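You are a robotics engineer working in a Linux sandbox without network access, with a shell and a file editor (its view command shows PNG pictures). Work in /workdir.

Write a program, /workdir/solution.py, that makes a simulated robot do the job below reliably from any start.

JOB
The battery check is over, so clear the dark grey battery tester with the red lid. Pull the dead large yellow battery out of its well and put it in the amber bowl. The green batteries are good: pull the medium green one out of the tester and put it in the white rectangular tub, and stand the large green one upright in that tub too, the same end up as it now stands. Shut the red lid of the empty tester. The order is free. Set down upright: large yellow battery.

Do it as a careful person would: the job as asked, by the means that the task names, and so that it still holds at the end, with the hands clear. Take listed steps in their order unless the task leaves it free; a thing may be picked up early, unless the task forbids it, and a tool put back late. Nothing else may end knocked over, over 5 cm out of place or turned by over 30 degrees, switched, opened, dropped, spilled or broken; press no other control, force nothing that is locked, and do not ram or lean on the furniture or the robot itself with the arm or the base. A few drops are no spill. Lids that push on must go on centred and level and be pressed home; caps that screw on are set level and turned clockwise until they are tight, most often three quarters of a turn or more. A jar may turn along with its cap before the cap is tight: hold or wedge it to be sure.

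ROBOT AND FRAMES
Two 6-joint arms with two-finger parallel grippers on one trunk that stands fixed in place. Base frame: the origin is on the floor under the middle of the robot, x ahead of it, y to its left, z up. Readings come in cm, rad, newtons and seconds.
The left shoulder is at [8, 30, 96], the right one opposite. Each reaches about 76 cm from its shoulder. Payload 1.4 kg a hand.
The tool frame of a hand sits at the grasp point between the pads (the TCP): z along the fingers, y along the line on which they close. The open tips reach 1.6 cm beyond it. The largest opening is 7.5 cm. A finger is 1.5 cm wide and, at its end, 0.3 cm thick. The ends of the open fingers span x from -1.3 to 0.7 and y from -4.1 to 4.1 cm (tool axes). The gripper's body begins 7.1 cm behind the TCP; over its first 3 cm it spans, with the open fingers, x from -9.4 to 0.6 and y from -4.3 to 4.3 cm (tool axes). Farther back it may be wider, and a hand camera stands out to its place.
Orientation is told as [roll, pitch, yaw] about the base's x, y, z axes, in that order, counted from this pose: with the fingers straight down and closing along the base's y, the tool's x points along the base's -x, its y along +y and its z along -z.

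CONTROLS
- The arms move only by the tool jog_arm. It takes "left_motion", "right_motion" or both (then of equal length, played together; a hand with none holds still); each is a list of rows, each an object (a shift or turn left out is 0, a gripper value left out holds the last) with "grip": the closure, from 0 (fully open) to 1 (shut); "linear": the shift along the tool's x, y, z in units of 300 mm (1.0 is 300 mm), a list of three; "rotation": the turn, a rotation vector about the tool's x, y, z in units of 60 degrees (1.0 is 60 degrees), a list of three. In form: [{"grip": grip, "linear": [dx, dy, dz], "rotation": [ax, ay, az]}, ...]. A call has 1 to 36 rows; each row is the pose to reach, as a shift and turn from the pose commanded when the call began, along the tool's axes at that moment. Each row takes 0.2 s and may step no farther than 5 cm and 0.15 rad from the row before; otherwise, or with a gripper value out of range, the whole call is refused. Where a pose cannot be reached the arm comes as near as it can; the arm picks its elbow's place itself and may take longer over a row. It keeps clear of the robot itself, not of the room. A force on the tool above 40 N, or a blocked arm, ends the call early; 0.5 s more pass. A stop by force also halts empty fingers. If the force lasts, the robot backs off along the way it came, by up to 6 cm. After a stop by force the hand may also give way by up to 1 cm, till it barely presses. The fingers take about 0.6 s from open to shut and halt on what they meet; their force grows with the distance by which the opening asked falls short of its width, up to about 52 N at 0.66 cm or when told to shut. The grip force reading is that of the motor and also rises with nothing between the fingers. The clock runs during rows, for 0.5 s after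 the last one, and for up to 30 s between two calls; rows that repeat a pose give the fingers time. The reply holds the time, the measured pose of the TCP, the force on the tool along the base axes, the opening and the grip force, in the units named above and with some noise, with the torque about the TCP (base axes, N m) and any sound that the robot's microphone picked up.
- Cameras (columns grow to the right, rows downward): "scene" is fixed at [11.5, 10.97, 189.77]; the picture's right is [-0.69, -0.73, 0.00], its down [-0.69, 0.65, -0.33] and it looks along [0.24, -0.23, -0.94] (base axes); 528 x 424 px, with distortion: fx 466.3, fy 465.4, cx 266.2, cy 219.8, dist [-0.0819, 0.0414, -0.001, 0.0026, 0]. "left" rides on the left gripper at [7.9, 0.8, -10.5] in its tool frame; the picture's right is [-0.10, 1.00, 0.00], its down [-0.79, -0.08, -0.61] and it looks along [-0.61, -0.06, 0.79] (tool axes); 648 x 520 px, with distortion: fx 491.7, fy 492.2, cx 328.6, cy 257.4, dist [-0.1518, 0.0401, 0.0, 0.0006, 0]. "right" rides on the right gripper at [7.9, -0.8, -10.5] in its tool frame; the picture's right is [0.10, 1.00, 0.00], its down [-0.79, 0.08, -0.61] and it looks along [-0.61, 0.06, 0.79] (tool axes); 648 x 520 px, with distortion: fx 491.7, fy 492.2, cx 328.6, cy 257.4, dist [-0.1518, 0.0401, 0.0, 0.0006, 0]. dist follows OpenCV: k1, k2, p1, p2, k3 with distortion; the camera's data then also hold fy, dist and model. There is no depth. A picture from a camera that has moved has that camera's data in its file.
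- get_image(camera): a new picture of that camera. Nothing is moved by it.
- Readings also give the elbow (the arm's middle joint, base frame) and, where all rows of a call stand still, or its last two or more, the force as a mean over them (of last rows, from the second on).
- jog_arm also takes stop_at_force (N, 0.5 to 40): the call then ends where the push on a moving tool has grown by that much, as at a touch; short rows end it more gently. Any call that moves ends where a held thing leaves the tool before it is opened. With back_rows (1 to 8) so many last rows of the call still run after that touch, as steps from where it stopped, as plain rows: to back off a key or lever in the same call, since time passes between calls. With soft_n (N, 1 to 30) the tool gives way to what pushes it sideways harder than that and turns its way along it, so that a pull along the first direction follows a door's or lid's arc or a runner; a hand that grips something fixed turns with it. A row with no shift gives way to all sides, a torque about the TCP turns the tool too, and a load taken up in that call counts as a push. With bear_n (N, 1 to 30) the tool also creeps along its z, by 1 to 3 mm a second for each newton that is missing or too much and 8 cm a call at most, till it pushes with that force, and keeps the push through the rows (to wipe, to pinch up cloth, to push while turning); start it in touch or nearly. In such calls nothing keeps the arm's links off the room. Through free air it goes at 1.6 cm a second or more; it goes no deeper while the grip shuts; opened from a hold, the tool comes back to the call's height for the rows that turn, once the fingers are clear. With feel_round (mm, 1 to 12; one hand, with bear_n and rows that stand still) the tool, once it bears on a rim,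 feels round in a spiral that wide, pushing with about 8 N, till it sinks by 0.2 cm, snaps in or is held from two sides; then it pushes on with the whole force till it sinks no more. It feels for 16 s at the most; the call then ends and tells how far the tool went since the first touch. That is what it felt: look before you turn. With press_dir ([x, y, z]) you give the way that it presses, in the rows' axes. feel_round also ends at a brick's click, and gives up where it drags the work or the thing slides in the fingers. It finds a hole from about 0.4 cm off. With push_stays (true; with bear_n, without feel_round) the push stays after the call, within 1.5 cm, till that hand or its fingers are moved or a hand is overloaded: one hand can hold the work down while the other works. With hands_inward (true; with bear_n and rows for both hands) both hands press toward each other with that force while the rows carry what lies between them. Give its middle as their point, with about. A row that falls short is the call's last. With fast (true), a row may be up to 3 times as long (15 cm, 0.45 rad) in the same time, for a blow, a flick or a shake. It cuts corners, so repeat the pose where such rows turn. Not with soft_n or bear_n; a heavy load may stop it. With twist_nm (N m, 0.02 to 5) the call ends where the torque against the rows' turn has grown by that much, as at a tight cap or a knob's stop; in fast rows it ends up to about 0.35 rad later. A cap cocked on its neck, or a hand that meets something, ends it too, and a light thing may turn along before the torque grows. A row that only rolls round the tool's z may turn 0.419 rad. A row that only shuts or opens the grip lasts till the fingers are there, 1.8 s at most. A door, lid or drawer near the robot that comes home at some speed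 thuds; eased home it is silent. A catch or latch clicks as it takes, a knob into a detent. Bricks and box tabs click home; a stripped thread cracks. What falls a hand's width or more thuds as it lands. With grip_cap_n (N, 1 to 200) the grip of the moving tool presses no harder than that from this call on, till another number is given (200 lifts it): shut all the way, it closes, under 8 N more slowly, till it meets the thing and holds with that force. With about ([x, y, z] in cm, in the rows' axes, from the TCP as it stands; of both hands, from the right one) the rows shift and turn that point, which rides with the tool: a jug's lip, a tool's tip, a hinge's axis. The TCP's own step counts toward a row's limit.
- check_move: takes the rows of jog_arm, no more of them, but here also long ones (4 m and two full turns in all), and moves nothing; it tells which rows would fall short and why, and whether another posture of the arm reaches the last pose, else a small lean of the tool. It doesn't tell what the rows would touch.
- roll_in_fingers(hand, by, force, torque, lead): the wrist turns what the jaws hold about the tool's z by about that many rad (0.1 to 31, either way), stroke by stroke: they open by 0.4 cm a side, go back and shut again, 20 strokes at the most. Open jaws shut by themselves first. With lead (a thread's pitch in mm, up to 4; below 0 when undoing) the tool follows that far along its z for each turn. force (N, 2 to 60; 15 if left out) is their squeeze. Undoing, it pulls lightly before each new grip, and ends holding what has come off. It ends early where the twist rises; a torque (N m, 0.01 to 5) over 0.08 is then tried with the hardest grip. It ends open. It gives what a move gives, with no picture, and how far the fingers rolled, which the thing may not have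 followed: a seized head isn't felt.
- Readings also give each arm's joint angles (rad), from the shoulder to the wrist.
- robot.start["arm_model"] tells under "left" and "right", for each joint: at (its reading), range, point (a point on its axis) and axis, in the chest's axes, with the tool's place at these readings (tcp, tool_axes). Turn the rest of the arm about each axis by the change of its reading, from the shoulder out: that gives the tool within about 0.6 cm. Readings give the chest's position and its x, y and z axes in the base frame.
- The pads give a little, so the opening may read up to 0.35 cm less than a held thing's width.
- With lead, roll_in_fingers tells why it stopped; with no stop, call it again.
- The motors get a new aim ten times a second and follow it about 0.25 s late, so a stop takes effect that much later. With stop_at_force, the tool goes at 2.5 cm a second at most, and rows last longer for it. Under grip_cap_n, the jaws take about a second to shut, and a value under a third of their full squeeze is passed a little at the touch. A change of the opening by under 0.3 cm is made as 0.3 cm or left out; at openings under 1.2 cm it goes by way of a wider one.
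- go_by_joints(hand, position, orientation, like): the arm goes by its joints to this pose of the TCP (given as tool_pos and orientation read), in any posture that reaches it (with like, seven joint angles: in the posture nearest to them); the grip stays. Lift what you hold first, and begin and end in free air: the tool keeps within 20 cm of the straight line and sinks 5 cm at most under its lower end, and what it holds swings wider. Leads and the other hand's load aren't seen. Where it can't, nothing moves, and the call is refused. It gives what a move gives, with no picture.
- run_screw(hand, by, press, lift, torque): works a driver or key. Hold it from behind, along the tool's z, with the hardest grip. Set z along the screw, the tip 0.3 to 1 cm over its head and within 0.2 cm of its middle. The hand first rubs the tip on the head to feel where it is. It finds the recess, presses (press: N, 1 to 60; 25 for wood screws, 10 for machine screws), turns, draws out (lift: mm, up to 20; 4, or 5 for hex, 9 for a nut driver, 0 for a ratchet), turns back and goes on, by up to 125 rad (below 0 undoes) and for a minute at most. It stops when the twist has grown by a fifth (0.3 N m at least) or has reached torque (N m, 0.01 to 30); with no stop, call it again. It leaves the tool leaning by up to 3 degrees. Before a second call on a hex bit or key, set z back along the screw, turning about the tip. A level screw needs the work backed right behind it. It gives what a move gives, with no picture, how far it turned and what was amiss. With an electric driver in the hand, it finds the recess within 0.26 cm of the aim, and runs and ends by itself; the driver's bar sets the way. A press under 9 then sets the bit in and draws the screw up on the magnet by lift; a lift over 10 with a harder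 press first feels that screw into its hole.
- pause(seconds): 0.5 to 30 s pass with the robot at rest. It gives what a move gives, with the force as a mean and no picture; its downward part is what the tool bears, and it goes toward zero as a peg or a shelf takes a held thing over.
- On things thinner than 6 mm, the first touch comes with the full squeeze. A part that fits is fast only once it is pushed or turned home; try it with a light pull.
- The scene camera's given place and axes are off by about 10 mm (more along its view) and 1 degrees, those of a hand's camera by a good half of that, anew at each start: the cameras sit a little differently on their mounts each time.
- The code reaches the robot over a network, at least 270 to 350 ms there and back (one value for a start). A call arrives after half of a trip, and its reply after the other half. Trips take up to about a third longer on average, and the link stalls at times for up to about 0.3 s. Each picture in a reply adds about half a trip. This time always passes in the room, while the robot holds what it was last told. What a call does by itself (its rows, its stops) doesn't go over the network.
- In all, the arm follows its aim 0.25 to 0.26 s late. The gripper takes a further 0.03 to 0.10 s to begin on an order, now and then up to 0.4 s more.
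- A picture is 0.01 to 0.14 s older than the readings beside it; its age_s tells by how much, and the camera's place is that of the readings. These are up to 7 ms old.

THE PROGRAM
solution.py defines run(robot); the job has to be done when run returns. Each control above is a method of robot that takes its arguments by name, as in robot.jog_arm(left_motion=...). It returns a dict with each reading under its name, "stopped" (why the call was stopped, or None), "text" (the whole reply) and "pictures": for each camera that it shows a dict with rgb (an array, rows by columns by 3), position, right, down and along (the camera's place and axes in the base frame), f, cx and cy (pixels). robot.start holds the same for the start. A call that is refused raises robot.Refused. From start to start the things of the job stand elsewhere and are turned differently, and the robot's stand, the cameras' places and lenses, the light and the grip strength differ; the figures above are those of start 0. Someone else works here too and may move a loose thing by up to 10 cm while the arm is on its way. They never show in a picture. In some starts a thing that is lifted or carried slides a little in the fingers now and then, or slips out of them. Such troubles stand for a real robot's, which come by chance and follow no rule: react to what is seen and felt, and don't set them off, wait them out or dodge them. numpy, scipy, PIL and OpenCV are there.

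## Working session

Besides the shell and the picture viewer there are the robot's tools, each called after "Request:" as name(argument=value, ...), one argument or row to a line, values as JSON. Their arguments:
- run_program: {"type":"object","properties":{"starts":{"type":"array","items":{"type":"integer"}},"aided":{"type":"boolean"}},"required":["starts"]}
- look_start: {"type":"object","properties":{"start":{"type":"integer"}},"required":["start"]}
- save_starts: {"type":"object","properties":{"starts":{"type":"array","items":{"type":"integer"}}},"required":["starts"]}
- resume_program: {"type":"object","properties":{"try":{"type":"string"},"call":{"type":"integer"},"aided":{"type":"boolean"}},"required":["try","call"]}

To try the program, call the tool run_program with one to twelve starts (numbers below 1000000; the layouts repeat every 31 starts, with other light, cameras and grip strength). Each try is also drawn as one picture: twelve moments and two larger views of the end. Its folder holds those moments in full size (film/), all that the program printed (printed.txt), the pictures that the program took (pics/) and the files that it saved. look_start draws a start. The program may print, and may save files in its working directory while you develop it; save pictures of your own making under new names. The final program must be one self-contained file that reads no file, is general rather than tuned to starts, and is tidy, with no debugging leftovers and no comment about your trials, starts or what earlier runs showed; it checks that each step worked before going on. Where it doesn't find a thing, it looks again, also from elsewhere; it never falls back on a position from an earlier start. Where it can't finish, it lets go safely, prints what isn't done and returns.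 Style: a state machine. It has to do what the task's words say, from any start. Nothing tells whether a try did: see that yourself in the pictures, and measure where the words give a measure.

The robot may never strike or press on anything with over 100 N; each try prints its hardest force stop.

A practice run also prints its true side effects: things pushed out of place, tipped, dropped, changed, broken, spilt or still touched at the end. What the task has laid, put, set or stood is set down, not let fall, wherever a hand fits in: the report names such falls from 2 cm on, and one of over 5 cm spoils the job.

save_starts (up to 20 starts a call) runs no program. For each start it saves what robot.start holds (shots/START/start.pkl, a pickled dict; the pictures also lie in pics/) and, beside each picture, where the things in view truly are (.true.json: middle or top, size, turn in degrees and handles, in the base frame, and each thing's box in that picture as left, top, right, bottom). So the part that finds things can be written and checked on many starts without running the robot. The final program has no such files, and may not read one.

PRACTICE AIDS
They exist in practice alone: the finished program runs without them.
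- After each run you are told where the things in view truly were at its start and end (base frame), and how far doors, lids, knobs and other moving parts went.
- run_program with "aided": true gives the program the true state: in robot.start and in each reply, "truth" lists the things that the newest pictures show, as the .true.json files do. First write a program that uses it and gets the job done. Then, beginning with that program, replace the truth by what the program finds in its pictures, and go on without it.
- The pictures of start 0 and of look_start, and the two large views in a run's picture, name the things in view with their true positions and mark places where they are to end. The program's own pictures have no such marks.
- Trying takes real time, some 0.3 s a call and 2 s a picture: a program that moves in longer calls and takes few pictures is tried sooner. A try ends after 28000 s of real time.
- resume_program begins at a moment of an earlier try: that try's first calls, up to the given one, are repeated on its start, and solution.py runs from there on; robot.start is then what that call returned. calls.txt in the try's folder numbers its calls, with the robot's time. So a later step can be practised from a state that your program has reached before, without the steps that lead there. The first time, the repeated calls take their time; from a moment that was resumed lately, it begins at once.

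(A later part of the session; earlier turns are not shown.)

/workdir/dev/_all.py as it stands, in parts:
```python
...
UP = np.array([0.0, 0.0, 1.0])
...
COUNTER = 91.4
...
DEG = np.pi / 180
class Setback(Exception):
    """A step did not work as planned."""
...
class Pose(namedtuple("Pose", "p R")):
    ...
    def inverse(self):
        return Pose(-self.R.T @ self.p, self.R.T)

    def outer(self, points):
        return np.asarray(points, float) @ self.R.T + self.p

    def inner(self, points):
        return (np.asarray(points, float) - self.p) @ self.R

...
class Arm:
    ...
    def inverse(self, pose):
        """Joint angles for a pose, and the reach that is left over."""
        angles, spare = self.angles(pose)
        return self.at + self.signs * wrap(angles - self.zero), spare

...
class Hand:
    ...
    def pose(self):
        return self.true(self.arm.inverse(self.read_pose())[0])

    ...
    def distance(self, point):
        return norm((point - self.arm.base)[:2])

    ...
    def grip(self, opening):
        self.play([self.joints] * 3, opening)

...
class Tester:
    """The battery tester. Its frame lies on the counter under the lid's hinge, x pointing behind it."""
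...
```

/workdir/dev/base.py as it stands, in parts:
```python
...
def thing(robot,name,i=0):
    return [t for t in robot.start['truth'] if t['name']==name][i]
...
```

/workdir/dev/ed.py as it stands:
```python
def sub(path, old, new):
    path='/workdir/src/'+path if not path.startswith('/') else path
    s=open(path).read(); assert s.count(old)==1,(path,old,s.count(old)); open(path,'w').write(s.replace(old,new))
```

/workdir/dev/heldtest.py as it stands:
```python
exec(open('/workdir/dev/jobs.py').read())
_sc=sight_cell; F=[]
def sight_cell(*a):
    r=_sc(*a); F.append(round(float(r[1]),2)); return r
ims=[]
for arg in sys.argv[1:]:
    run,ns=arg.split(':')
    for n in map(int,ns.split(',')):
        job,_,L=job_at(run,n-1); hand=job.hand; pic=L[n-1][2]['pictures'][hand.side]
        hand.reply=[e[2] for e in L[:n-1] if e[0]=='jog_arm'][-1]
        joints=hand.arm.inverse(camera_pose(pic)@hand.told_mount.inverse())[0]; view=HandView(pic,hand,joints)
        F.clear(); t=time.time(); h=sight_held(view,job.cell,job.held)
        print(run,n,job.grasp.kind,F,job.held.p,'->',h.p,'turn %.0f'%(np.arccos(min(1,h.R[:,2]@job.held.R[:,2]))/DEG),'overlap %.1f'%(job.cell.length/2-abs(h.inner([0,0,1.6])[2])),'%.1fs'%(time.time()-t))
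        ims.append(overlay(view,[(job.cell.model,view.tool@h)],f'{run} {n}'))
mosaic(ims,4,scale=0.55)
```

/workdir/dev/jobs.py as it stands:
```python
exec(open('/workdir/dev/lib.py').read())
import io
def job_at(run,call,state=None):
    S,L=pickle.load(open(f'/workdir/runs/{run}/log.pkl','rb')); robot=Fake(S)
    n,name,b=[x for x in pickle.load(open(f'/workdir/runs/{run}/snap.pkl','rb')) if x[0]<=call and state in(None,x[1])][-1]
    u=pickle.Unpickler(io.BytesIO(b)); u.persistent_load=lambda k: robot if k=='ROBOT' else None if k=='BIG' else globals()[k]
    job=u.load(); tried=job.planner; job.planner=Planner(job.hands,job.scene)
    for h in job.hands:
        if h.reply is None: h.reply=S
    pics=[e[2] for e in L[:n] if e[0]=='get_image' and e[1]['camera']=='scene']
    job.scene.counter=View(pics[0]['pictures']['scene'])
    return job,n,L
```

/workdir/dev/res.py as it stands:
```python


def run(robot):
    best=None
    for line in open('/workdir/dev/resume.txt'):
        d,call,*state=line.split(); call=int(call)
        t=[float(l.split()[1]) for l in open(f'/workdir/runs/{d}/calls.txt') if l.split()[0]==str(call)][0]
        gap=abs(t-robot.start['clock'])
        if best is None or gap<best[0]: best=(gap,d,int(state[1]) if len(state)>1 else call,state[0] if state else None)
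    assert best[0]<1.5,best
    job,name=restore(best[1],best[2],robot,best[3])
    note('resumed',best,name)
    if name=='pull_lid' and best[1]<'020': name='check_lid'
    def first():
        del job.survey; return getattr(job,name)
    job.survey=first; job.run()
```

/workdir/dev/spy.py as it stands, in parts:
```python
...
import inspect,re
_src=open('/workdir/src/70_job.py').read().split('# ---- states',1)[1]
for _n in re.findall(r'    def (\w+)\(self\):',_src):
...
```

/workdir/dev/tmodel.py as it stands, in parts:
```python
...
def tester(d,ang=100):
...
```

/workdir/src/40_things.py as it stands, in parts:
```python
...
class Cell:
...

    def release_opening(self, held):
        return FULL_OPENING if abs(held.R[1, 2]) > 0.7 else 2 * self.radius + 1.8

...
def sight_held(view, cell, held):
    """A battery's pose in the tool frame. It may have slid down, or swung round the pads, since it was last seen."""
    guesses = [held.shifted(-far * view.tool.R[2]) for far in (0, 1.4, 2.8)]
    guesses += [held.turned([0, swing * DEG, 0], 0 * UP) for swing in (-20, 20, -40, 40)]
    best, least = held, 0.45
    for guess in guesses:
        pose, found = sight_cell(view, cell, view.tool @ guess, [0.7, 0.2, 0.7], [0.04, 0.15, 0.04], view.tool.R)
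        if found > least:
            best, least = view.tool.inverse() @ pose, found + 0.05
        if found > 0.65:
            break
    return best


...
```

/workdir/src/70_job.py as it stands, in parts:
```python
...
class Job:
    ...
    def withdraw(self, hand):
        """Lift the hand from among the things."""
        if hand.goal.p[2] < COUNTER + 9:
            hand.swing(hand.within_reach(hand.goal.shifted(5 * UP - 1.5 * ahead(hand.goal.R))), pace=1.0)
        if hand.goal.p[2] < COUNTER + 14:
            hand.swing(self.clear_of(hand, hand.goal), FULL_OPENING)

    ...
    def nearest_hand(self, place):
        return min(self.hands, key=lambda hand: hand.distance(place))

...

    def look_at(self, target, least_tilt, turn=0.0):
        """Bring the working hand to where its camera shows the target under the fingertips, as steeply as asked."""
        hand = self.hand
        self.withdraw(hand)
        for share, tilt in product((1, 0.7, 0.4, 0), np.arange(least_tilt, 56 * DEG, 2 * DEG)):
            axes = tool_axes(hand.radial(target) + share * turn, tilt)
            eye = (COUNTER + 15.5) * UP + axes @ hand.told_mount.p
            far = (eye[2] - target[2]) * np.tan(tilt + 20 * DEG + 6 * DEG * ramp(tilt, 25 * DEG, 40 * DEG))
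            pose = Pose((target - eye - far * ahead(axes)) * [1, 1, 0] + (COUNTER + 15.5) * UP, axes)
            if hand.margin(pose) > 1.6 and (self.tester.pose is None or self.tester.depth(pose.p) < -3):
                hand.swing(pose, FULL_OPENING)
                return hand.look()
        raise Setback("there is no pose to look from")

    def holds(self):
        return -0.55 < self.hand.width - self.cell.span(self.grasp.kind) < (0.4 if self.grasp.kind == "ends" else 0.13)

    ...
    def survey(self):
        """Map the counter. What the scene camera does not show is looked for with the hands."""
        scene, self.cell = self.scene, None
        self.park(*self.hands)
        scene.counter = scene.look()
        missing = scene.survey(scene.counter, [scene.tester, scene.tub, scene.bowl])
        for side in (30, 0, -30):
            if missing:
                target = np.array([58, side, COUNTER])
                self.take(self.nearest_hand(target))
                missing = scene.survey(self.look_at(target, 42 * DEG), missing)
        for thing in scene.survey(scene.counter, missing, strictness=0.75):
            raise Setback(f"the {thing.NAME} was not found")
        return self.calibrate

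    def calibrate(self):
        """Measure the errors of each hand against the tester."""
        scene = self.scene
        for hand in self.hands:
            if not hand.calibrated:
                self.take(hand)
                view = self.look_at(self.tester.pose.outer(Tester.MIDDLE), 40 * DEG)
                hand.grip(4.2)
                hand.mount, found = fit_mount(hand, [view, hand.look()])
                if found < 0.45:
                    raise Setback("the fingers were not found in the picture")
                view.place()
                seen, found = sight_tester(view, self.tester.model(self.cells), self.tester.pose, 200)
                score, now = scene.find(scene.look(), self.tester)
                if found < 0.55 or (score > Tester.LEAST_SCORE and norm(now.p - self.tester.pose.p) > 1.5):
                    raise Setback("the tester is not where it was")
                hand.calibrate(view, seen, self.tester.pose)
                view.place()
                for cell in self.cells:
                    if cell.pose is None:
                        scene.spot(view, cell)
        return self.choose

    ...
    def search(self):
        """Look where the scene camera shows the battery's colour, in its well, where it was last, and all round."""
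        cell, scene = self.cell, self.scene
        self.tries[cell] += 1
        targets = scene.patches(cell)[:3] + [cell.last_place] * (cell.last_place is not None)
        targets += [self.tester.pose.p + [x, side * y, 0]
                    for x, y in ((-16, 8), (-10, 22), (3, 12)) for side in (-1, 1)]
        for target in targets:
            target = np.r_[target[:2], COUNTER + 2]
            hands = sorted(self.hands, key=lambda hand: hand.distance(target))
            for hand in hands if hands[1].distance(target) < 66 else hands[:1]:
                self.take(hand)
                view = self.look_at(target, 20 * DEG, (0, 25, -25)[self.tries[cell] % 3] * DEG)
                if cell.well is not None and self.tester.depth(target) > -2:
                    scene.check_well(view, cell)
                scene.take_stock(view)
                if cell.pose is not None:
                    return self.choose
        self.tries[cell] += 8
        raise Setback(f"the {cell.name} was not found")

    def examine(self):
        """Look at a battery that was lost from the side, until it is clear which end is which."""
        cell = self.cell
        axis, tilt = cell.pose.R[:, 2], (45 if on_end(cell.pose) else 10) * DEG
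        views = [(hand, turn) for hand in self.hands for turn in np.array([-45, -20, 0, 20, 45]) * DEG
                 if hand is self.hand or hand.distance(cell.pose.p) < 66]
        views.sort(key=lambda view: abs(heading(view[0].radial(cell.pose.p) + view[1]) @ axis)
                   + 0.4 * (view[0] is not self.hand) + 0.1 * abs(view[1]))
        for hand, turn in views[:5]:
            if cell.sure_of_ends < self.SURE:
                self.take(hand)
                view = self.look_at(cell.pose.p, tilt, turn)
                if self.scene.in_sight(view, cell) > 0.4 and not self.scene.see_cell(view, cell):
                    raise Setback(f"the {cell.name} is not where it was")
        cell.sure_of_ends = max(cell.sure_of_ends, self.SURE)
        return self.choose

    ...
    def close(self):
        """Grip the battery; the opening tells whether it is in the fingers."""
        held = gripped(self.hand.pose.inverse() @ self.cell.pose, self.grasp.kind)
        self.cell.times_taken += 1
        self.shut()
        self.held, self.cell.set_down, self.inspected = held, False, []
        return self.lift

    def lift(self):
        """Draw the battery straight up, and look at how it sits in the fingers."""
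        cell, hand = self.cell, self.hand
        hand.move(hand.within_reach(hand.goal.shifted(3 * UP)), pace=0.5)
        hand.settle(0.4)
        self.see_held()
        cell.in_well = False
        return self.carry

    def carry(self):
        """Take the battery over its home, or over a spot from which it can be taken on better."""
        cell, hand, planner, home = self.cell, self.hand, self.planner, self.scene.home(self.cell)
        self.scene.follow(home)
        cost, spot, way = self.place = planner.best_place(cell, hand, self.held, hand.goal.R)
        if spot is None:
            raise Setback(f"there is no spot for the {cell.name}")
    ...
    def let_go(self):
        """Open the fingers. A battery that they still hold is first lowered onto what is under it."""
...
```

View /workdir/v/a.png

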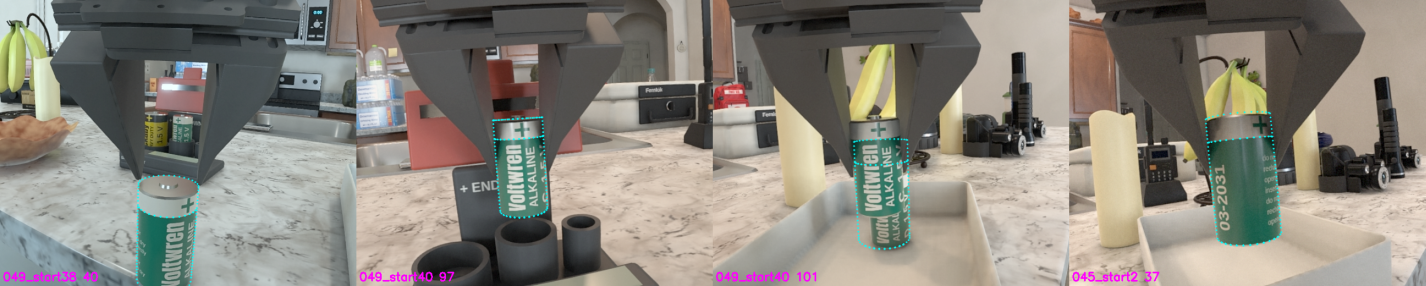

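```bash
cd /workdir && python3 - <<'E'
import sys; sys.path.insert(0,'/workdir/dev')
from ed import sub
sub('40_things.py','''        if found > least:
            best, least = view.tool.inverse() @ pose, found + 0.05
        if found > 0.65:
''','''        best, least = view.tool.inverse() @ pose if found > least else best, max(least, found, 0.55)
        if found > 0.65:
''')
sub('40_things.py','''    def release_opening(self, held):
''','''    def is_secure(self, held):
        """Whether the fingertips reach well past the battery's end."""
        return abs(held.inner(1.6 * UP)[2]) < self.length / 2 - 0.8

    def release_opening(self, held):
''')
sub('70_job.py','''        self.held, self.cell.set_down, self.inspected = held, False, []
''','''        self.held, self.place, self.cell.set_down, self.inspected = held, None, False, []
''')
sub('70_job.py','''        cell.in_well = False
        return self.carry
''','''        cell.in_well = False
        return self.carry if self.place or cell.is_secure(self.held) else self.put_back

    def put_back(self):
        """Set a battery that has slid to the fingertips down where it was taken, to take it anew."""
        print(f"lift: the {self.cell.name} has slid in the fingers")
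        self.let_go()
        return self.survey
''')
E
python3 dev/heldtest.py 049_start38:40,52 049_start40:101 | cut -c1-150; echo "049_start38 37 lift" > dev/resume.txt; ./mk.sh dev/res.py;  awk 'length>120 {print FILENAME": "FNR": "length}' src/*.py; sed -n '/^\[16[0-9]\]/,$p' runs/049_start38/log.txt | grep -B7 "SETBACK \(verify\|inspect\)" | grep "fit\|pic\|SETB" | cut -c1-120
```

```text
049_start38 40 top [0.45, 0.72] [ 0.81 -0.    1.28] -> [ 2.91 -0.04  3.47] turn 2 overlap -0.3 0.3s
049_start38 52 top [0.42, 0.51, 0.73] [ 0.81 -0.    1.28] -> [ 2.96 -0.05  3.42] turn 2 overlap -0.3 0.4s
049_start40 101 top [0.42, 0.48, 0.45, 0.34, 0.52, 0.42, 0.33] [0.42 0.01 0.87] -> [0.42 0.01 0.87] turn 0 overlap 2.3 0.9s
2123 solution.py
[185] pic right 
     fit [ 54.96 -42.71  94.66] up=[0. 0. 1.] f=0.34 
!! SETBACK verify the medium green battery did not stay as it was set down
     fit [44.63 14.79 95.33] up=[-0.03  0.01  1.  ] f=0.75 
[224] pic right 
     fit [ 55.06 -42.69  94.53] up=[0.   0.01 1.  ] f=0.35 
!! SETBACK inspect the medium green battery is no longer in its place
```

Request:
resume_program(
  try="049_start38",
  call=37,
)

```text
start 38: the program ran to its end; ended at 231 s after 53 calls; force stops 0; side effects: none; picture: runs/050_start38/film.png
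truly, at the start (base frame, cm): large battery middle [57.0, -1.6, 95.6], turned -90.0 degrees; amber bowl middle [46.0, 17.2, 93.6], turned 164.0 degrees; medium battery middle [57.0, -5.8, 96.2], turned -90.0 degrees; battery tub middle [48.2, -32.5, 93.4], turned 180.0 degrees; large battery middle [37.7, -15.0, 94.4], turned -17.0 degrees; battery tester lid middle [60.4, -5.0, 101.3], turned to 100.0 degrees (shut 0.0, open 100.0); led candle middle [64.1, 32.4, 99.4], turned 10.0 degrees; headlamp head middle [51.0, -73.9, 95.0], turned to 0.0 degrees (shut 0.0, open 60.0); tub lid middle [40.4, 70.3, 101.6], turned -88.0 degrees; petroleum jelly tub middle [40.4, 70.3, 96.1], turned -88.0 degrees; bunch of bananas middle [67.6, 51.3, 108.7], turned -90.0 degrees; led candle middle [65.6, -32.7, 99.3], turned 60.0 degrees; headlamp middle [55.4, -74.4, 95.8], turned -96.0 degrees; battery tester middle [56.2, -5.0, 95.0], turned -90.0 degrees
truly, at the end (base frame, cm): large battery middle [57.0, -1.6, 95.6], turned -90.0 degrees; amber bowl middle [46.0, 17.2, 93.6], turned 164.0 degrees; medium battery middle [57.0, -5.8, 96.2], turned -90.0 degrees; battery tub middle [48.2, -32.5, 93.4], turned 180.0 degrees; large battery middle [38.4, -14.6, 94.4], turned -21.0 degrees; battery tester lid middle [60.4, -5.0, 101.3], turned to 100.0 degrees (shut 0.0, open 100.0); tub lid middle [40.4, 70.3, 101.6], turned -88.0 degrees; petroleum jelly tub middle [40.4, 70.3, 96.1], turned -88.0 degrees; led candle middle [64.1, 32.4, 99.4], turned 10.0 degrees; led candle middle [65.6, -32.7, 99.3], turned 60.0 degrees; bag of cotton balls middle [44.5, 80.6, 101.9]; bunch of bananas middle [67.6, 51.3, 108.7], turned -90.0 degrees; headlamp head middle [51.0,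 -73.9, 95.0], turned to 0.0 degrees (shut 0.0, open 60.0); bunch of bananas middle [67.8, -57.6, 107.7], turned -90.0 degrees
truly, parts that move: battery tester lid turns from 0 (shut) to 100 (open) degrees: 100 at the start, 100 to 100 on the way, 100 at the end; headlamp head turns from 0 (shut) to 60 (open) degrees: 0 at the start, 0 to 0 on the way, 0 at the end
lift: the large green battery has slid in the fingers
examine: there is no pose to look from
examine: there is no pose to look from
examine: there is no pose to look from
examine: there is no pose to look from
examine: there is no pose to look from
examine: there is no pose to look from
examine: there is no pose to look from
examine: there is no pose to look from
examine: there is no pose to look from
examine: there is no pose to look from
examine: there is no pose to look from
examine: there is no pose to look from
examine: there is no pose to look from
examine: there is no pose to look from
examine: there is no pose to look from
examine: there is no pose to look from
examine: there is no pose to look from
examine: there is no pose to look from
examine: there is no pose to look from
examine: there is no pose to look from
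examine: there is no pose to look from
examine: there is no pose to look from
examine: there is no pose to look from
examine: there is no pose to look from
examine: there is no pose to look from
examine: there is no pose to look from
examine: there is no pose to look from
examine: there is no pose to look from
examine: there is no pose to look from
examine: there is no pose to look from
examine: there is no pose to look from
examine: there is no pose to look from
examine: there is no pose to look from
examine: there is no pose to look from
examine: there is no pose to look from
examine: there is no pose to look from
examine: there is no pose to look from
examine: there is no pose to look from
examine: there is no pose to look from
examine: there is no pose to look from
Not done: the large green battery is not set down upright in the tub; the large yellow battery is not set down upright in the bowl; the medium green battery is not set down in the tub; the lid is not shut
```

```bash
cd /workdir && python3 - <<'E'
import sys; sys.path.insert(0,'/workdir/dev')
from ed import sub
sub('70_job.py','''    def look_at(self, target, least_tilt, turn=0.0):
        """Bring the working hand to where its camera shows the target under the fingertips, as steeply as asked."""
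        hand = self.hand
        self.withdraw(hand)
        for share, tilt in product((1, 0.7, 0.4, 0), np.arange(least_tilt, 56 * DEG, 2 * DEG)):
''','''    def look_at(self, target, best_tilt, turn=0.0):
        """Bring the working hand to where its camera shows the target under the fingertips, tilted much as asked."""
        hand = self.hand
        self.withdraw(hand)
        tilts = np.r_[np.arange(best_tilt, 60 * DEG, 2 * DEG), np.arange(best_tilt, 0, -2 * DEG)]
        for share, tilt in product((1, 0.7, 0.4, 0), tilts):
''')
sub('70_job.py','''        cell = self.cell
        axis, tilt = cell.pose.R[:, 2], (45''','''        cell = self.cell
        self.tries[cell] += 1
        axis, tilt = cell.pose.R[:, 2], (45''')
E
cat > dev/looktest.py <<'E'
exec(open('/workdir/dev/jobs.py').read())
for run in ('049_start38','049_start39'):
  job,_,L=job_at(run,60); job.withdraw=lambda h:None
  for h in job.hands:
    h.swing=lambda pose,o,h=h: setattr(h,'last',pose); h.look=lambda:None
  X=job.tester.pose.p[0]; print(run,job.tester.pose.p)
  for tilt in (10,45):
    print('tilt',tilt)
    for x in np.arange(X-27,X+10,6):
        row=''
        for y in range(-60,61,6):
            t=np.array([x,y,COUNTER+3]); job.hand=job.nearest_hand(t)
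            try: job.look_at(t,tilt*DEG); row+=' %2d'%round(np.arccos(-job.hand.last.R[2,2])/DEG)
            except Setback: row+='  X'
        print('%3d'%x,row)
E
python3 dev/looktest.py
```

```text
049_start38 [59.69 -6.38 91.4 ]
tilt 10
 32  18 16 16 14 16 16 16 14 16 16 18 18 16 16 18 18 18 16 16 18 20
 38  20 18 16 16 16 16 16 16 18 18 22 20 18 18 16 16 18 18 18 20 22
 44  24 22 20 18 18 18 18 18 20 22 24 22 20 20 18 18 20 20 20 22 26
 50  28 26 24 22 22 22 22 22 24 28 28 26 24 22 22 22 22 24 24 28 30
 56  32 30 28 28 26 26 28 28 30 32 32 30 30 28 28 26 28 28 30 32 34
 62  36 34 34 32 32 32 32 32 34 36 36 34 34 32 32 32 32 32 34 36 36
 68  40 38 36 36 36 36 36 36 38 40 40 38 38 36 36 36 36 36 38 38 40
tilt 45
 32  45 41 39 37 37 35 37 39 41 43 45 43 39 37 37 37 37 39 41 43 45
 38  45 45 43 41 41 41 41 43 45 45 45 45 43 43 41 41 41 43 45 45 45
 44  45 45 45 45 45 45 45 45 45 45 45 45 45 45 45 45 45 45 45 45 45
 50  45 45 45 45 45 45 45 45 45 45 45 45 45 45 45 45 45 45 45 45 45
 56  45 45 45 45 45 45 45 45 45 45 45 45 45 45 45 45 45 45 45 45 45
 62  45 45 45 45 45 45 45 45 45 45 45 45 45 45 45 45 45 45 45 45 45
 68  45 45 45 45 45 45 45 45 45 45 45 45 45 45 45 45 45 45 45 45 45
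049_start39 [71.43 13.87 91.46]
tilt 10
 44  22 18 16 16 16 14 16 16 18 20 22 20 20 18 18 18 18 18 20 22 24
 50  26 22 20 20 18 18 18 20 22 24 28 24 22 22 20 20 20 22 22 24 28
 56  30 28 26 24 24 22 24 26 26 30 32 30 28 26 24 24 24 26 28 30 32
 62  34 32 30 30 30 28 30 30 32 34 36 34 32 30 30 30 30 30 32 34 36
 68  38 36 34 34 34 34 34 34 36 36 38 36 36 34 34 34 34 36 36 38 38
 74  40 40 38 38 38 38 38 38 38 40 40 40 40 38 38 38 38 38 40 40 42
 80  44 42 42 40 40 40 40 40 42 42 44 42 42 42 40 40 40 42 42 44 44
tilt 45
 44  45 45 45 43 43 43 43 43 45 45 45 45 45 45 45 45 45 45 45 45 45
 50  45 45 45 45 45 45 45 45 45 45 45 45 45 45 45 45 45 45 45 45 45
 56  45 45 45 45 45 45 45 45 45 45 45 45 45 45 45 45 45 45 45 45 45
 62  45 45 45 45 45 45 45 45 45 45 45 45 45 45 45 45 45 45 45 45 45
 68  45 45 45 45 45 45 45 45 45 45 45 45 45 45 45 45 45 45 45 45 45
 74  45 45 45 45 45 45 45 45 45 45 45 45 45 45 45 45 45 45 45 45 45
 80  45 45 45 45 45 45 45 45 45 45 45 45 45 45 45 45 45 45 45 45 45
```

```bash
cd /workdir && python3 - <<'E'
import sys; sys.path.insert(0,'/workdir/dev')
from ed import sub
sub('70_job.py','''            raise Setback(f"the {thing.NAME} was not found")
''','''            if thing.pose is None:
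                raise Setback(f"the {thing.NAME} was not found")
''')
sub('70_job.py','''                view = self.look_at(self.tester.pose.outer(Tester.MIDDLE), 40 * DEG)
                hand.grip(4.2)
''','''                view = self.look_at(self.tester.pose.outer(Tester.MIDDLE), 40 * DEG, self.next_turn(hand, 12 * DEG))
                hand.grip(4.2)
''')
sub('70_job.py','''    def holds(self):
''','''    def next_turn(self, subject, angle):
        """Count a try. Each one is made from another side than the last."""
        self.tries[subject] += 1
        return (-angle, 0, angle)[self.tries[subject] % 3]

    def holds(self):
''')
sub('70_job.py','''        self.tries[cell] += 1
        targets = scene.patches''','''        turn = self.next_turn(cell, 25 * DEG)
        targets = scene.patches''')
sub('70_job.py','''20 * DEG, (0, 25, -25)[self.tries[cell] % 3] * DEG)''','''20 * DEG, turn)''')
sub('70_job.py','''            hands = sorted(self.hands, key=lambda hand: hand.distance(target))
            for hand in hands if hands[1].distance(target) < 66 else hands[:1]:
''','''            hands = sorted(self.hands, key=lambda hand: hand.distance(target))
            for hand in [hand for hand, most in zip(hands, (76, 66)) if hand.distance(target) < most]:
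''')
E
./mk.sh dev/res.py;  awk 'length>120 {print FILENAME": "FNR": "length}' src/*.py; grep -n -A3 "== search large green" runs/045_start14/log.txt | head -8 | cut -c1-150
```

```text
2131 solution.py
39:== search large green battery 
40-[19] pic scene 
41-     patches [array([47.88, -8.57])]
42-[20] r t=49 n=9 read=[ 42.44 -13.02 107.  ] F=[-6.  -2.4 -6.5] w=7.5 gf=0.0  
```

Request:
resume_program(
  try="049_start38",
  call=37,
)

```text
start 38: the program ran to its end; ended at 283 s after 117 calls; force stops 0; side effects: none; picture: runs/051_start38/film.png
truly, at the start (base frame, cm): large battery middle [57.0, -1.6, 95.6], turned -90.0 degrees; amber bowl middle [46.0, 17.2, 93.6], turned 164.0 degrees; medium battery middle [57.0, -5.8, 96.2], turned -90.0 degrees; battery tub middle [48.2, -32.5, 93.4], turned 180.0 degrees; large battery middle [37.7, -15.0, 94.4], turned -17.0 degrees; battery tester lid middle [60.4, -5.0, 101.3], turned to 100.0 degrees (shut 0.0, open 100.0); led candle middle [64.1, 32.4, 99.4], turned 10.0 degrees; headlamp head middle [51.0, -73.9, 95.0], turned to 0.0 degrees (shut 0.0, open 60.0); tub lid middle [40.4, 70.3, 101.6], turned -88.0 degrees; petroleum jelly tub middle [40.4, 70.3, 96.1], turned -88.0 degrees; bunch of bananas middle [67.6, 51.3, 108.7], turned -90.0 degrees; led candle middle [65.6, -32.7, 99.3], turned 60.0 degrees; headlamp middle [55.4, -74.4, 95.8], turned -96.0 degrees; battery tester middle [56.2, -5.0, 95.0], turned -90.0 degrees
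truly, at the end (base frame, cm): large battery middle [47.1, 14.9, 95.0], turned -48.0 degrees; amber bowl middle [46.0, 17.2, 93.6], turned 163.0 degrees; medium battery middle [45.0, -32.0, 94.3], turned -110.0 degrees; battery tub middle [48.2, -32.5, 93.4], turned 179.0 degrees; large battery middle [52.4, -31.9, 94.8], turned -46.0 degrees; battery tester lid middle [57.5, -5.2, 99.2], turned to -0.0 degrees (shut 0.0, open 100.0); tub lid middle [40.4, 70.3, 101.6], turned -88.0 degrees; petroleum jelly tub middle [40.4, 70.3, 96.1], turned -88.0 degrees; led candle middle [64.1, 32.4, 99.4], turned 10.0 degrees; led candle middle [65.6, -32.7, 99.3], turned 60.0 degrees; bag of cotton balls middle [44.5, 80.6, 101.9]; bunch of bananas middle [67.6, 51.3, 108.7], turned -90.0 degrees; headlamp head middle [51.0, -73.9, 95.0], turned to 0.0 degrees (shut 0.0, open 60.0); bunch of bananas middle [67.8, -57.6, 107.7], turned -90.0 degrees
truly, parts that move: battery tester lid turns from 0 (shut) to 100 (open) degrees: 100 at the start, -0 to 100 on the way, -0 at the end; headlamp head turns from 0 (shut) to 60 (open) degrees: 0 at the start, 0 to 0 on the way, 0 at the end; two-way radio weather key slides from 0 (shut) to 2 (open) mm: -0 at the start, -0 to -0 on the way, -0 at the end; two-way radio one key slides from 0 (shut) to 1 (open) mm: -0 at the start, -0 to -0 on the way, -0 at the end; two-way radio four key slides from 0 (shut) to 1 (open) mm: -0 at the start, -0 to -0 on the way, -0 at the end; two-way radio seven key slides from 0 (shut) to 1 (open) mm: -0 at the start, -0 to -0 on the way, -0 at the end; tap lever turns from 0 (shut) to 35 (open) degrees: 0 at the start, 0 to 0 on the way, 0 at the end
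The job is done.
```

```bash
cd /workdir && ./mk.sh && wc -l solution.py src/* && cat mk.sh
```

```text
2115 solution.py
  2115 solution.py
   115 src/10_geometry.py
   243 src/20_arm.py
   306 src/30_vision.py
   300 src/40_things.py
   292 src/50_scene.py
   300 src/60_plan.py
   444 src/70_job.py
  4115 total
#!/bin/sh
# usage: mk.sh [final | extra files...]
cd /workdir
if [ "$1" = final ]; then cat src/[0-9]*.py > solution.py
else cat src/[0-9]*.py "$@" dev/spy.py > solution.py; fi
python3 -m py_compile solution.py && wc -l solution.py
```

```bash
cd /workdir && cat src/10_geometry.py src/20_arm.py
```

```text
"""Clear the battery tester: sort the three batteries and shut the lid.

The scene camera maps the counter. The hand cameras find the batteries, guide the
grasps and check every step. Lengths are in cm, angles in rad, all in the base frame.
"""
from collections import Counter, namedtuple
from contextlib import suppress
from copy import copy
from itertools import product

import cv2
import numpy as np
from scipy.ndimage import map_coordinates
from scipy.optimize import least_squares
from scipy.spatial.transform import Rotation

UP = np.array([0.0, 0.0, 1.0])
FINGERS_DOWN = np.diag([-1.0, 1.0, -1.0])
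COUNTER = 91.4
FULL_OPENING = 7.5
DEG = np.pi / 180


class Setback(Exception):
    """A step did not work as planned."""


# ---------------------------------------------------------------- geometry

def rot(vector):
    return cv2.Rodrigues(np.array(vector, float))[0]


def rotvec(matrix):
    return Rotation.from_matrix(matrix).as_rotvec()


def norm(vector):
    return np.linalg.norm(vector, axis=-1)


def unit(vector):
    return vector / (norm(vector)[..., None] + 1e-12)


def wrap(angle):
    return (angle + np.pi) % (2 * np.pi) - np.pi


def heading(yaw):
    return np.array([np.cos(yaw), np.sin(yaw), 0.0])


def bearing(vector):
    return np.arctan2(vector[1], vector[0])


def between(start, end):
    """The shortest turn, as a rotation vector, from one direction to another."""
    normal = np.cross(start, end)
    return unit(normal) * np.arctan2(norm(normal), start @ end)


def without(vector, direction):
    return vector - (vector @ direction) * direction


def tool_axes(yaw, tilt):
    """Axes of a tool whose fingers lean by tilt from straight down toward the heading yaw."""
    return rot(yaw * UP) @ rot([0, -tilt, 0]) @ FINGERS_DOWN


def ahead(axes):
    """The level direction in which the fingers of a tool point."""
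    return heading(bearing(axes[:, 2]))


class Pose(namedtuple("Pose", "p R")):
    """A place and its axes."""

    def __matmul__(self, other):
        return Pose(self.p + self.R @ other.p, self.R @ other.R)

    def inverse(self):
        return Pose(-self.R.T @ self.p, self.R.T)

    def outer(self, points):
        return np.asarray(points, float) @ self.R.T + self.p

    def inner(self, points):
        return (np.asarray(points, float) - self.p) @ self.R

    def shifted(self, by):
        return Pose(self.p + by, self.R)

    def turned(self, by, pivot):
        turn = rot(by)
        return Pose(pivot + turn @ (self.p - pivot), turn @ self.R)

    def toward(self, other, share):
        return Pose(self.p + share * (other.p - self.p), self.R @ rot(share * rotvec(self.R.T @ other.R)))

    def steps_to(self, other, shift, turn):
        """Evenly spaced poses up to the other one, less than this shift and this turn apart."""
        count = 1 + int(max(norm(other.p - self.p) / shift, norm(rotvec(self.R.T @ other.R)) / turn))
        return [self.toward(other, step / count) for step in range(1, count + 1)]


ORIGIN = Pose(np.zeros(3), np.eye(3))


def level(place, yaw=0.0):
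    return Pose(np.array(place, float), rot(yaw * UP))


# ---------------------------------------------------------------- arms

class Arm:
    """Kinematics of one arm, built from the robot's own arm model."""

    def __init__(self, model, chest):
        real = norm(np.array(model["axis"])) > 0.5
        self.at = np.array(model["at"])[real]
        self.range = np.array(model["range"])[real]
        self.points = np.array(model["point"])[real] + chest
        self.axes = unit(np.array(model["axis"])[real])
        self.tool = Pose(np.array(model["tcp"]) + chest, rot(rotvec(np.array(model["tool_axes"]).T)))
        base, shoulder, elbow, forearm, hand, roll = self.points
        wrist = hand + self.axes[4] * ((roll - hand) @ self.axes[4])
        self.base, self.wrist = base, self.tool.inner(wrist)
        self.shoulder = norm((shoulder - base)[:2]), shoulder[2]
        self.links = norm(np.diff([shoulder, elbow, forearm, wrist], axis=0))
        self.zero = self.angles(self.tool)[0]
        self.signs = np.array([np.sign(wrap(self.angles(self.forward(self.at + step))[0] - self.zero) @ step)
                               for step in 0.01 * np.eye(6)])

    def angles(self, pose):
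        upper, fore, last = self.links
        wrist = pose.outer(self.wrist)
        swing = bearing(wrist - self.base)
        out, fingers = heading(swing), pose.R[:, 2]
        pitch = np.arctan2(fingers[2], fingers @ out)
        side = np.arcsin(np.clip(fingers[1] * out[0] - fingers[0] * out[1], -1, 1))
        far = (wrist - self.base) @ out - self.shoulder[0] - last * np.cos(pitch)
        high = wrist[2] - self.shoulder[1] - last * np.sin(pitch)
        span = np.hypot(far, high)
        bend = np.arccos(np.clip((span ** 2 - upper ** 2 - fore ** 2) / (2 * upper * fore), -1, 1))
        lift = np.arctan2(high, far) + np.arctan2(fore * np.sin(bend), upper + fore * np.cos(bend))
        across = np.cos(pitch) * UP - np.sin(pitch) * out
        roll = np.arctan2(across @ pose.R[:, 1], -across @ pose.R[:, 0])
        return np.array([swing, lift, bend, pitch - lift + bend, side, roll]), upper + fore - span

    def inverse(self, pose):
        """Joint angles for a pose, and the reach that is left over."""
        angles, spare = self.angles(pose)
        return self.at + self.signs * wrap(angles - self.zero), spare

    def forearm(self, pose):
        """Points from the elbow to the wrist."""
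        swing, lift, bend = self.angles(pose)[0][:3]
        elbow = np.r_[self.base[:2], self.shoulder[1]] + self.shoulder[0] * heading(swing)
        elbow += self.links[0] * (np.cos(lift) * heading(swing) + np.sin(lift) * UP)
        joint = elbow + self.links[1] * (np.cos(lift - bend) * heading(swing) + np.sin(lift - bend) * UP)
        return np.vstack([np.linspace(elbow, joint, 7), pose.outer(self.wrist)])

    def chain(self, joints):
        """How each link has moved from where the model has it."""
        links = [ORIGIN]
        for point, axis, turn in zip(self.points, self.axes, joints - self.at):
            links.append(links[-1] @ ORIGIN.turned(axis * turn, point))
        return links[1:]

    def forward(self, joints):
        return self.chain(joints)[-1] @ self.tool

    def skeleton(self, joints):
        return np.array([link.outer(point) for link, point in zip(self.chain(joints), self.points)])


class Hand:
    """One hand. Its poses are true ones: the readings with the measured errors taken out."""

    FRICTION = np.array([0.004, 0.010, 0.007, 0.006, 0.005, 0.005])
    STIFFNESS = np.array([8000, 8000, 8000, 1200, 1200, 1200])
    ERRORS = np.array([0.01, 0.01, 0.01, 0.05, 0.03, 0.05, 2.5, 2.5, 0.4])

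    def __init__(self, robot, side):
        self.robot, self.side, self.reply = robot, side, robot.start
        self.arm = Arm(robot.start["arm_model"][side], np.array(robot.start["chest position"]))
        self.told_mount = self.read_pose().inverse() @ camera_pose(robot.start["pictures"][side])
        self.mount = self.told_mount
        self.offsets, self.shift, self.sag = np.zeros(6), np.zeros(3), np.zeros(6)
        self.calibrated = self.heard_click = False
        self.resync()

    def read_pose(self):
        axes = Rotation.from_euler("xyz", self.reply[self.side + "_orientation"]).as_matrix()
        return Pose(np.array(self.reply[self.side + "_tool_pos"], float), axes @ FINGERS_DOWN)

    def resync(self):
        """Take the pose that is read as the one commanded, as after a call that ended early."""
        self.command = self.read_pose()
        self.joints, self.drag = self.arm.inverse(self.command)[0], np.zeros(6)

    def true(self, joints):
        return self.arm.forward(joints + self.offsets).shifted(self.shift)

    @property
    def pose(self):
        return self.true(self.arm.inverse(self.read_pose())[0])

    @property
    def goal(self):
        return self.true(self.joints)

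    @property
    def width(self):
        return self.reply[self.side + "_width"]

    @property
    def squeeze(self):
        return self.reply[self.side + "_finger_force"]

    def body(self):
        """Centres and radii of spheres that cover the arm and the hand."""
        pose = self.pose
        bones = self.arm.skeleton(self.solve(pose)[0] + self.offsets) + self.shift
        bones = np.insert(bones, 5, 1.9 * bones[4] - 0.9 * pose.outer(self.arm.wrist), 0)
        spheres = [(point, 4.6) for ends in zip(bones, bones[1:]) for point in np.linspace(*ends, 7)]
        return spheres + [(pose.outer(sphere[:3]), sphere[3] + 0.6) for sphere in hand_spheres(self.width)]

    def solve(self, pose):
        """Joint readings for a pose, and how far inside the arm's range it lies (cm)."""
        joints, spare = self.arm.inverse(pose.shifted(-self.shift))
        joints = joints - self.offsets
        room = min((joints - self.arm.range[:, 0]).min(), (self.arm.range[:, 1] - joints).min())
        return joints, min(spare, 20 * room)

    def margin(self, *poses):
        return min(self.solve(pose)[1] for pose in poses)

    def radial(self, point):
        return bearing(point - self.arm.base)

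    def distance(self, point):
        return norm((point - self.arm.base)[:2])

    def within_reach(self, pose):
        """The pose, as far as is needed tilted forward if it is steep, else drawn toward the arm's base."""
        out, options = heading(self.radial(pose.p)), [pose]
        while self.margin(pose) < 1 and len(options) < 20:
            steep = pose.R[:, 2] @ out < 0.6
            pose = pose.turned(3 * DEG * np.cross(out, UP), pose.p) if steep else pose.shifted(-out)
            options.append(pose)
        return options[np.argmax([self.margin(option) - 0.03 * count for count, option in enumerate(options)])]

    def play(self, path, opening=None):
        """Run through joint goals, leading each by the friction that it has to overcome."""
        aims = [self.command]
        for joints in path:
            self.drag = np.clip(self.drag + joints - self.joints, -self.FRICTION, self.FRICTION)
            self.joints = joints
            led = np.clip(joints + self.sag + self.drag, *(self.arm.range + [0.03, -0.03]).T)
            aims += aims[-1].steps_to(self.arm.forward(led), 4.7, 0.14)
        grip = {} if opening is None else {"grip": 1 - opening / FULL_OPENING}
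        for first in range(1, len(aims), 36):
            steps = [self.command.inverse() @ aim for aim in aims[first:first + 36]]
            rows = [{"linear": list(step.p / 30), "rotation": list(rotvec(step.R) / (60 * DEG)), **grip}
                    for step in steps]
            try:
                self.reply = self.robot.jog_arm(**{self.side + "_motion": rows})
            except self.robot.Refused as refusal:
                self.resync()
                raise Setback(f"a move was refused: {refusal}")
            self.command = aims[first + len(rows) - 1]
            self.heard_click |= "click" in self.reply["text"]
            if self.reply["stopped"] or "out of reach" in self.reply["text"]:
                self.resync()
                raise Setback(f"the {self.side} arm stopped: {self.reply['stopped'] or 'out of reach'}")

    def move(self, *poses, pace=2.0, opening=None):
        """Go in straight lines through the poses, by pace cm a row."""
        way = [self.goal]
        for pose in poses:
            way += way[-1].steps_to(pose, pace, 0.04 * pace)
        if self.margin(way[-1]) < 0 or self.margin(*way[1:]) < -2:
            raise Setback(f"a pose is beyond the {self.side} arm")
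        self.play([self.solve(pose)[0] for pose in way[1:]], opening)

    def swing(self, pose, opening=None, pace=2.5):
        """Go to a pose by the joints, in free air."""
        joints, start = self.solve(pose)[0], self.goal
        rows = int(2 + max(norm(pose.p - start.p) / pace, np.abs(joints - self.joints).max() / 0.06,
                           norm(rotvec(start.R.T @ pose.R)) / 0.08))
        self.play(list(np.linspace(self.joints, joints, rows + 1)[1:]), opening)

    def settle(self, within=0.15):
        """Take out what friction and load leave between the goal and the pose. Gives whether the way was free."""
        before = self.sag
        for _ in range(4):
            if norm(self.pose.p - self.goal.p) < within:
                break
            error = self.joints - self.arm.inverse(self.read_pose())[0]
            self.sag = np.clip(self.sag + 0.8 * error, -0.06, 0.06)
            self.play([self.joints])
        free = norm(self.pose.p - self.goal.p) < 0.7
        self.sag = self.sag if free else before
        return free

    def grip(self, opening):
        self.play([self.joints] * 3, opening)

    def touch_down(self, most):
        """Go down in short steps until the hand no longer follows. Gives whether it met something."""
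        for _ in range(int(most / 0.7)):
            high = self.pose.p[2]
            self.move(self.goal.shifted(-0.7 * UP), pace=0.35)
            if high - self.pose.p[2] < 0.25 and self.pose.p[2] - self.goal.p[2] > 0.9:
                return True
        return False

    def press(self, force):
        """Come down softly on what is just below, bear on it with this force and ease off. Gives whether it was met.

        Each joint is led by what it will yield, so that the fingertips do not slide.
        The robot may end a hard push early, which does no harm.
        """
        start, rest = self.goal, self.joints
        levers = np.array([self.true(rest + step).p[2] - start.p[2] for step in 1e-4 * np.eye(6)]) / 1e-4
        yields = levers / self.STIFFNESS
        light = 3 / (levers @ yields)
        self.play([rest - now * yields for now in np.linspace(0, light, 7)[1:]])
        met = self.pose.p[2] > start.p[2] - 2.2
        if met:
            rows = len(self.goal.steps_to(self.true(rest - force * yields), 4.2, 0.125))
            rising = np.linspace(light, force, 1 + rows)
            with suppress(Setback):
                self.play([rest - now * yields for now in np.r_[rising[1:], force, rising[::-1]]])
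        return met

    def look(self):
        picture = self.robot.get_image(camera=self.side)["pictures"][self.side]
        joints = self.arm.inverse(camera_pose(picture) @ self.told_mount.inverse())[0]
        return HandView(picture, self, joints)

    def calibrate(self, view, seen, known):
        """Find the errors of the readings from a thing that was seen at one pose and stands at another."""
        from_tool = view.tool.inverse() @ seen

        def misfit(errors):
            now = self.arm.forward(view.joints + errors[:6]).shifted(errors[6:]) @ from_tool
            return np.r_[(now.p - known.p) / 0.1, rotvec(now.R @ known.R.T) / [0.005, 0.005, 0.03],
                         errors / self.ERRORS]

        errors = least_squares(misfit, np.zeros(9)).x
        self.offsets, self.shift, self.calibrated = errors[:6], errors[6:], True
```

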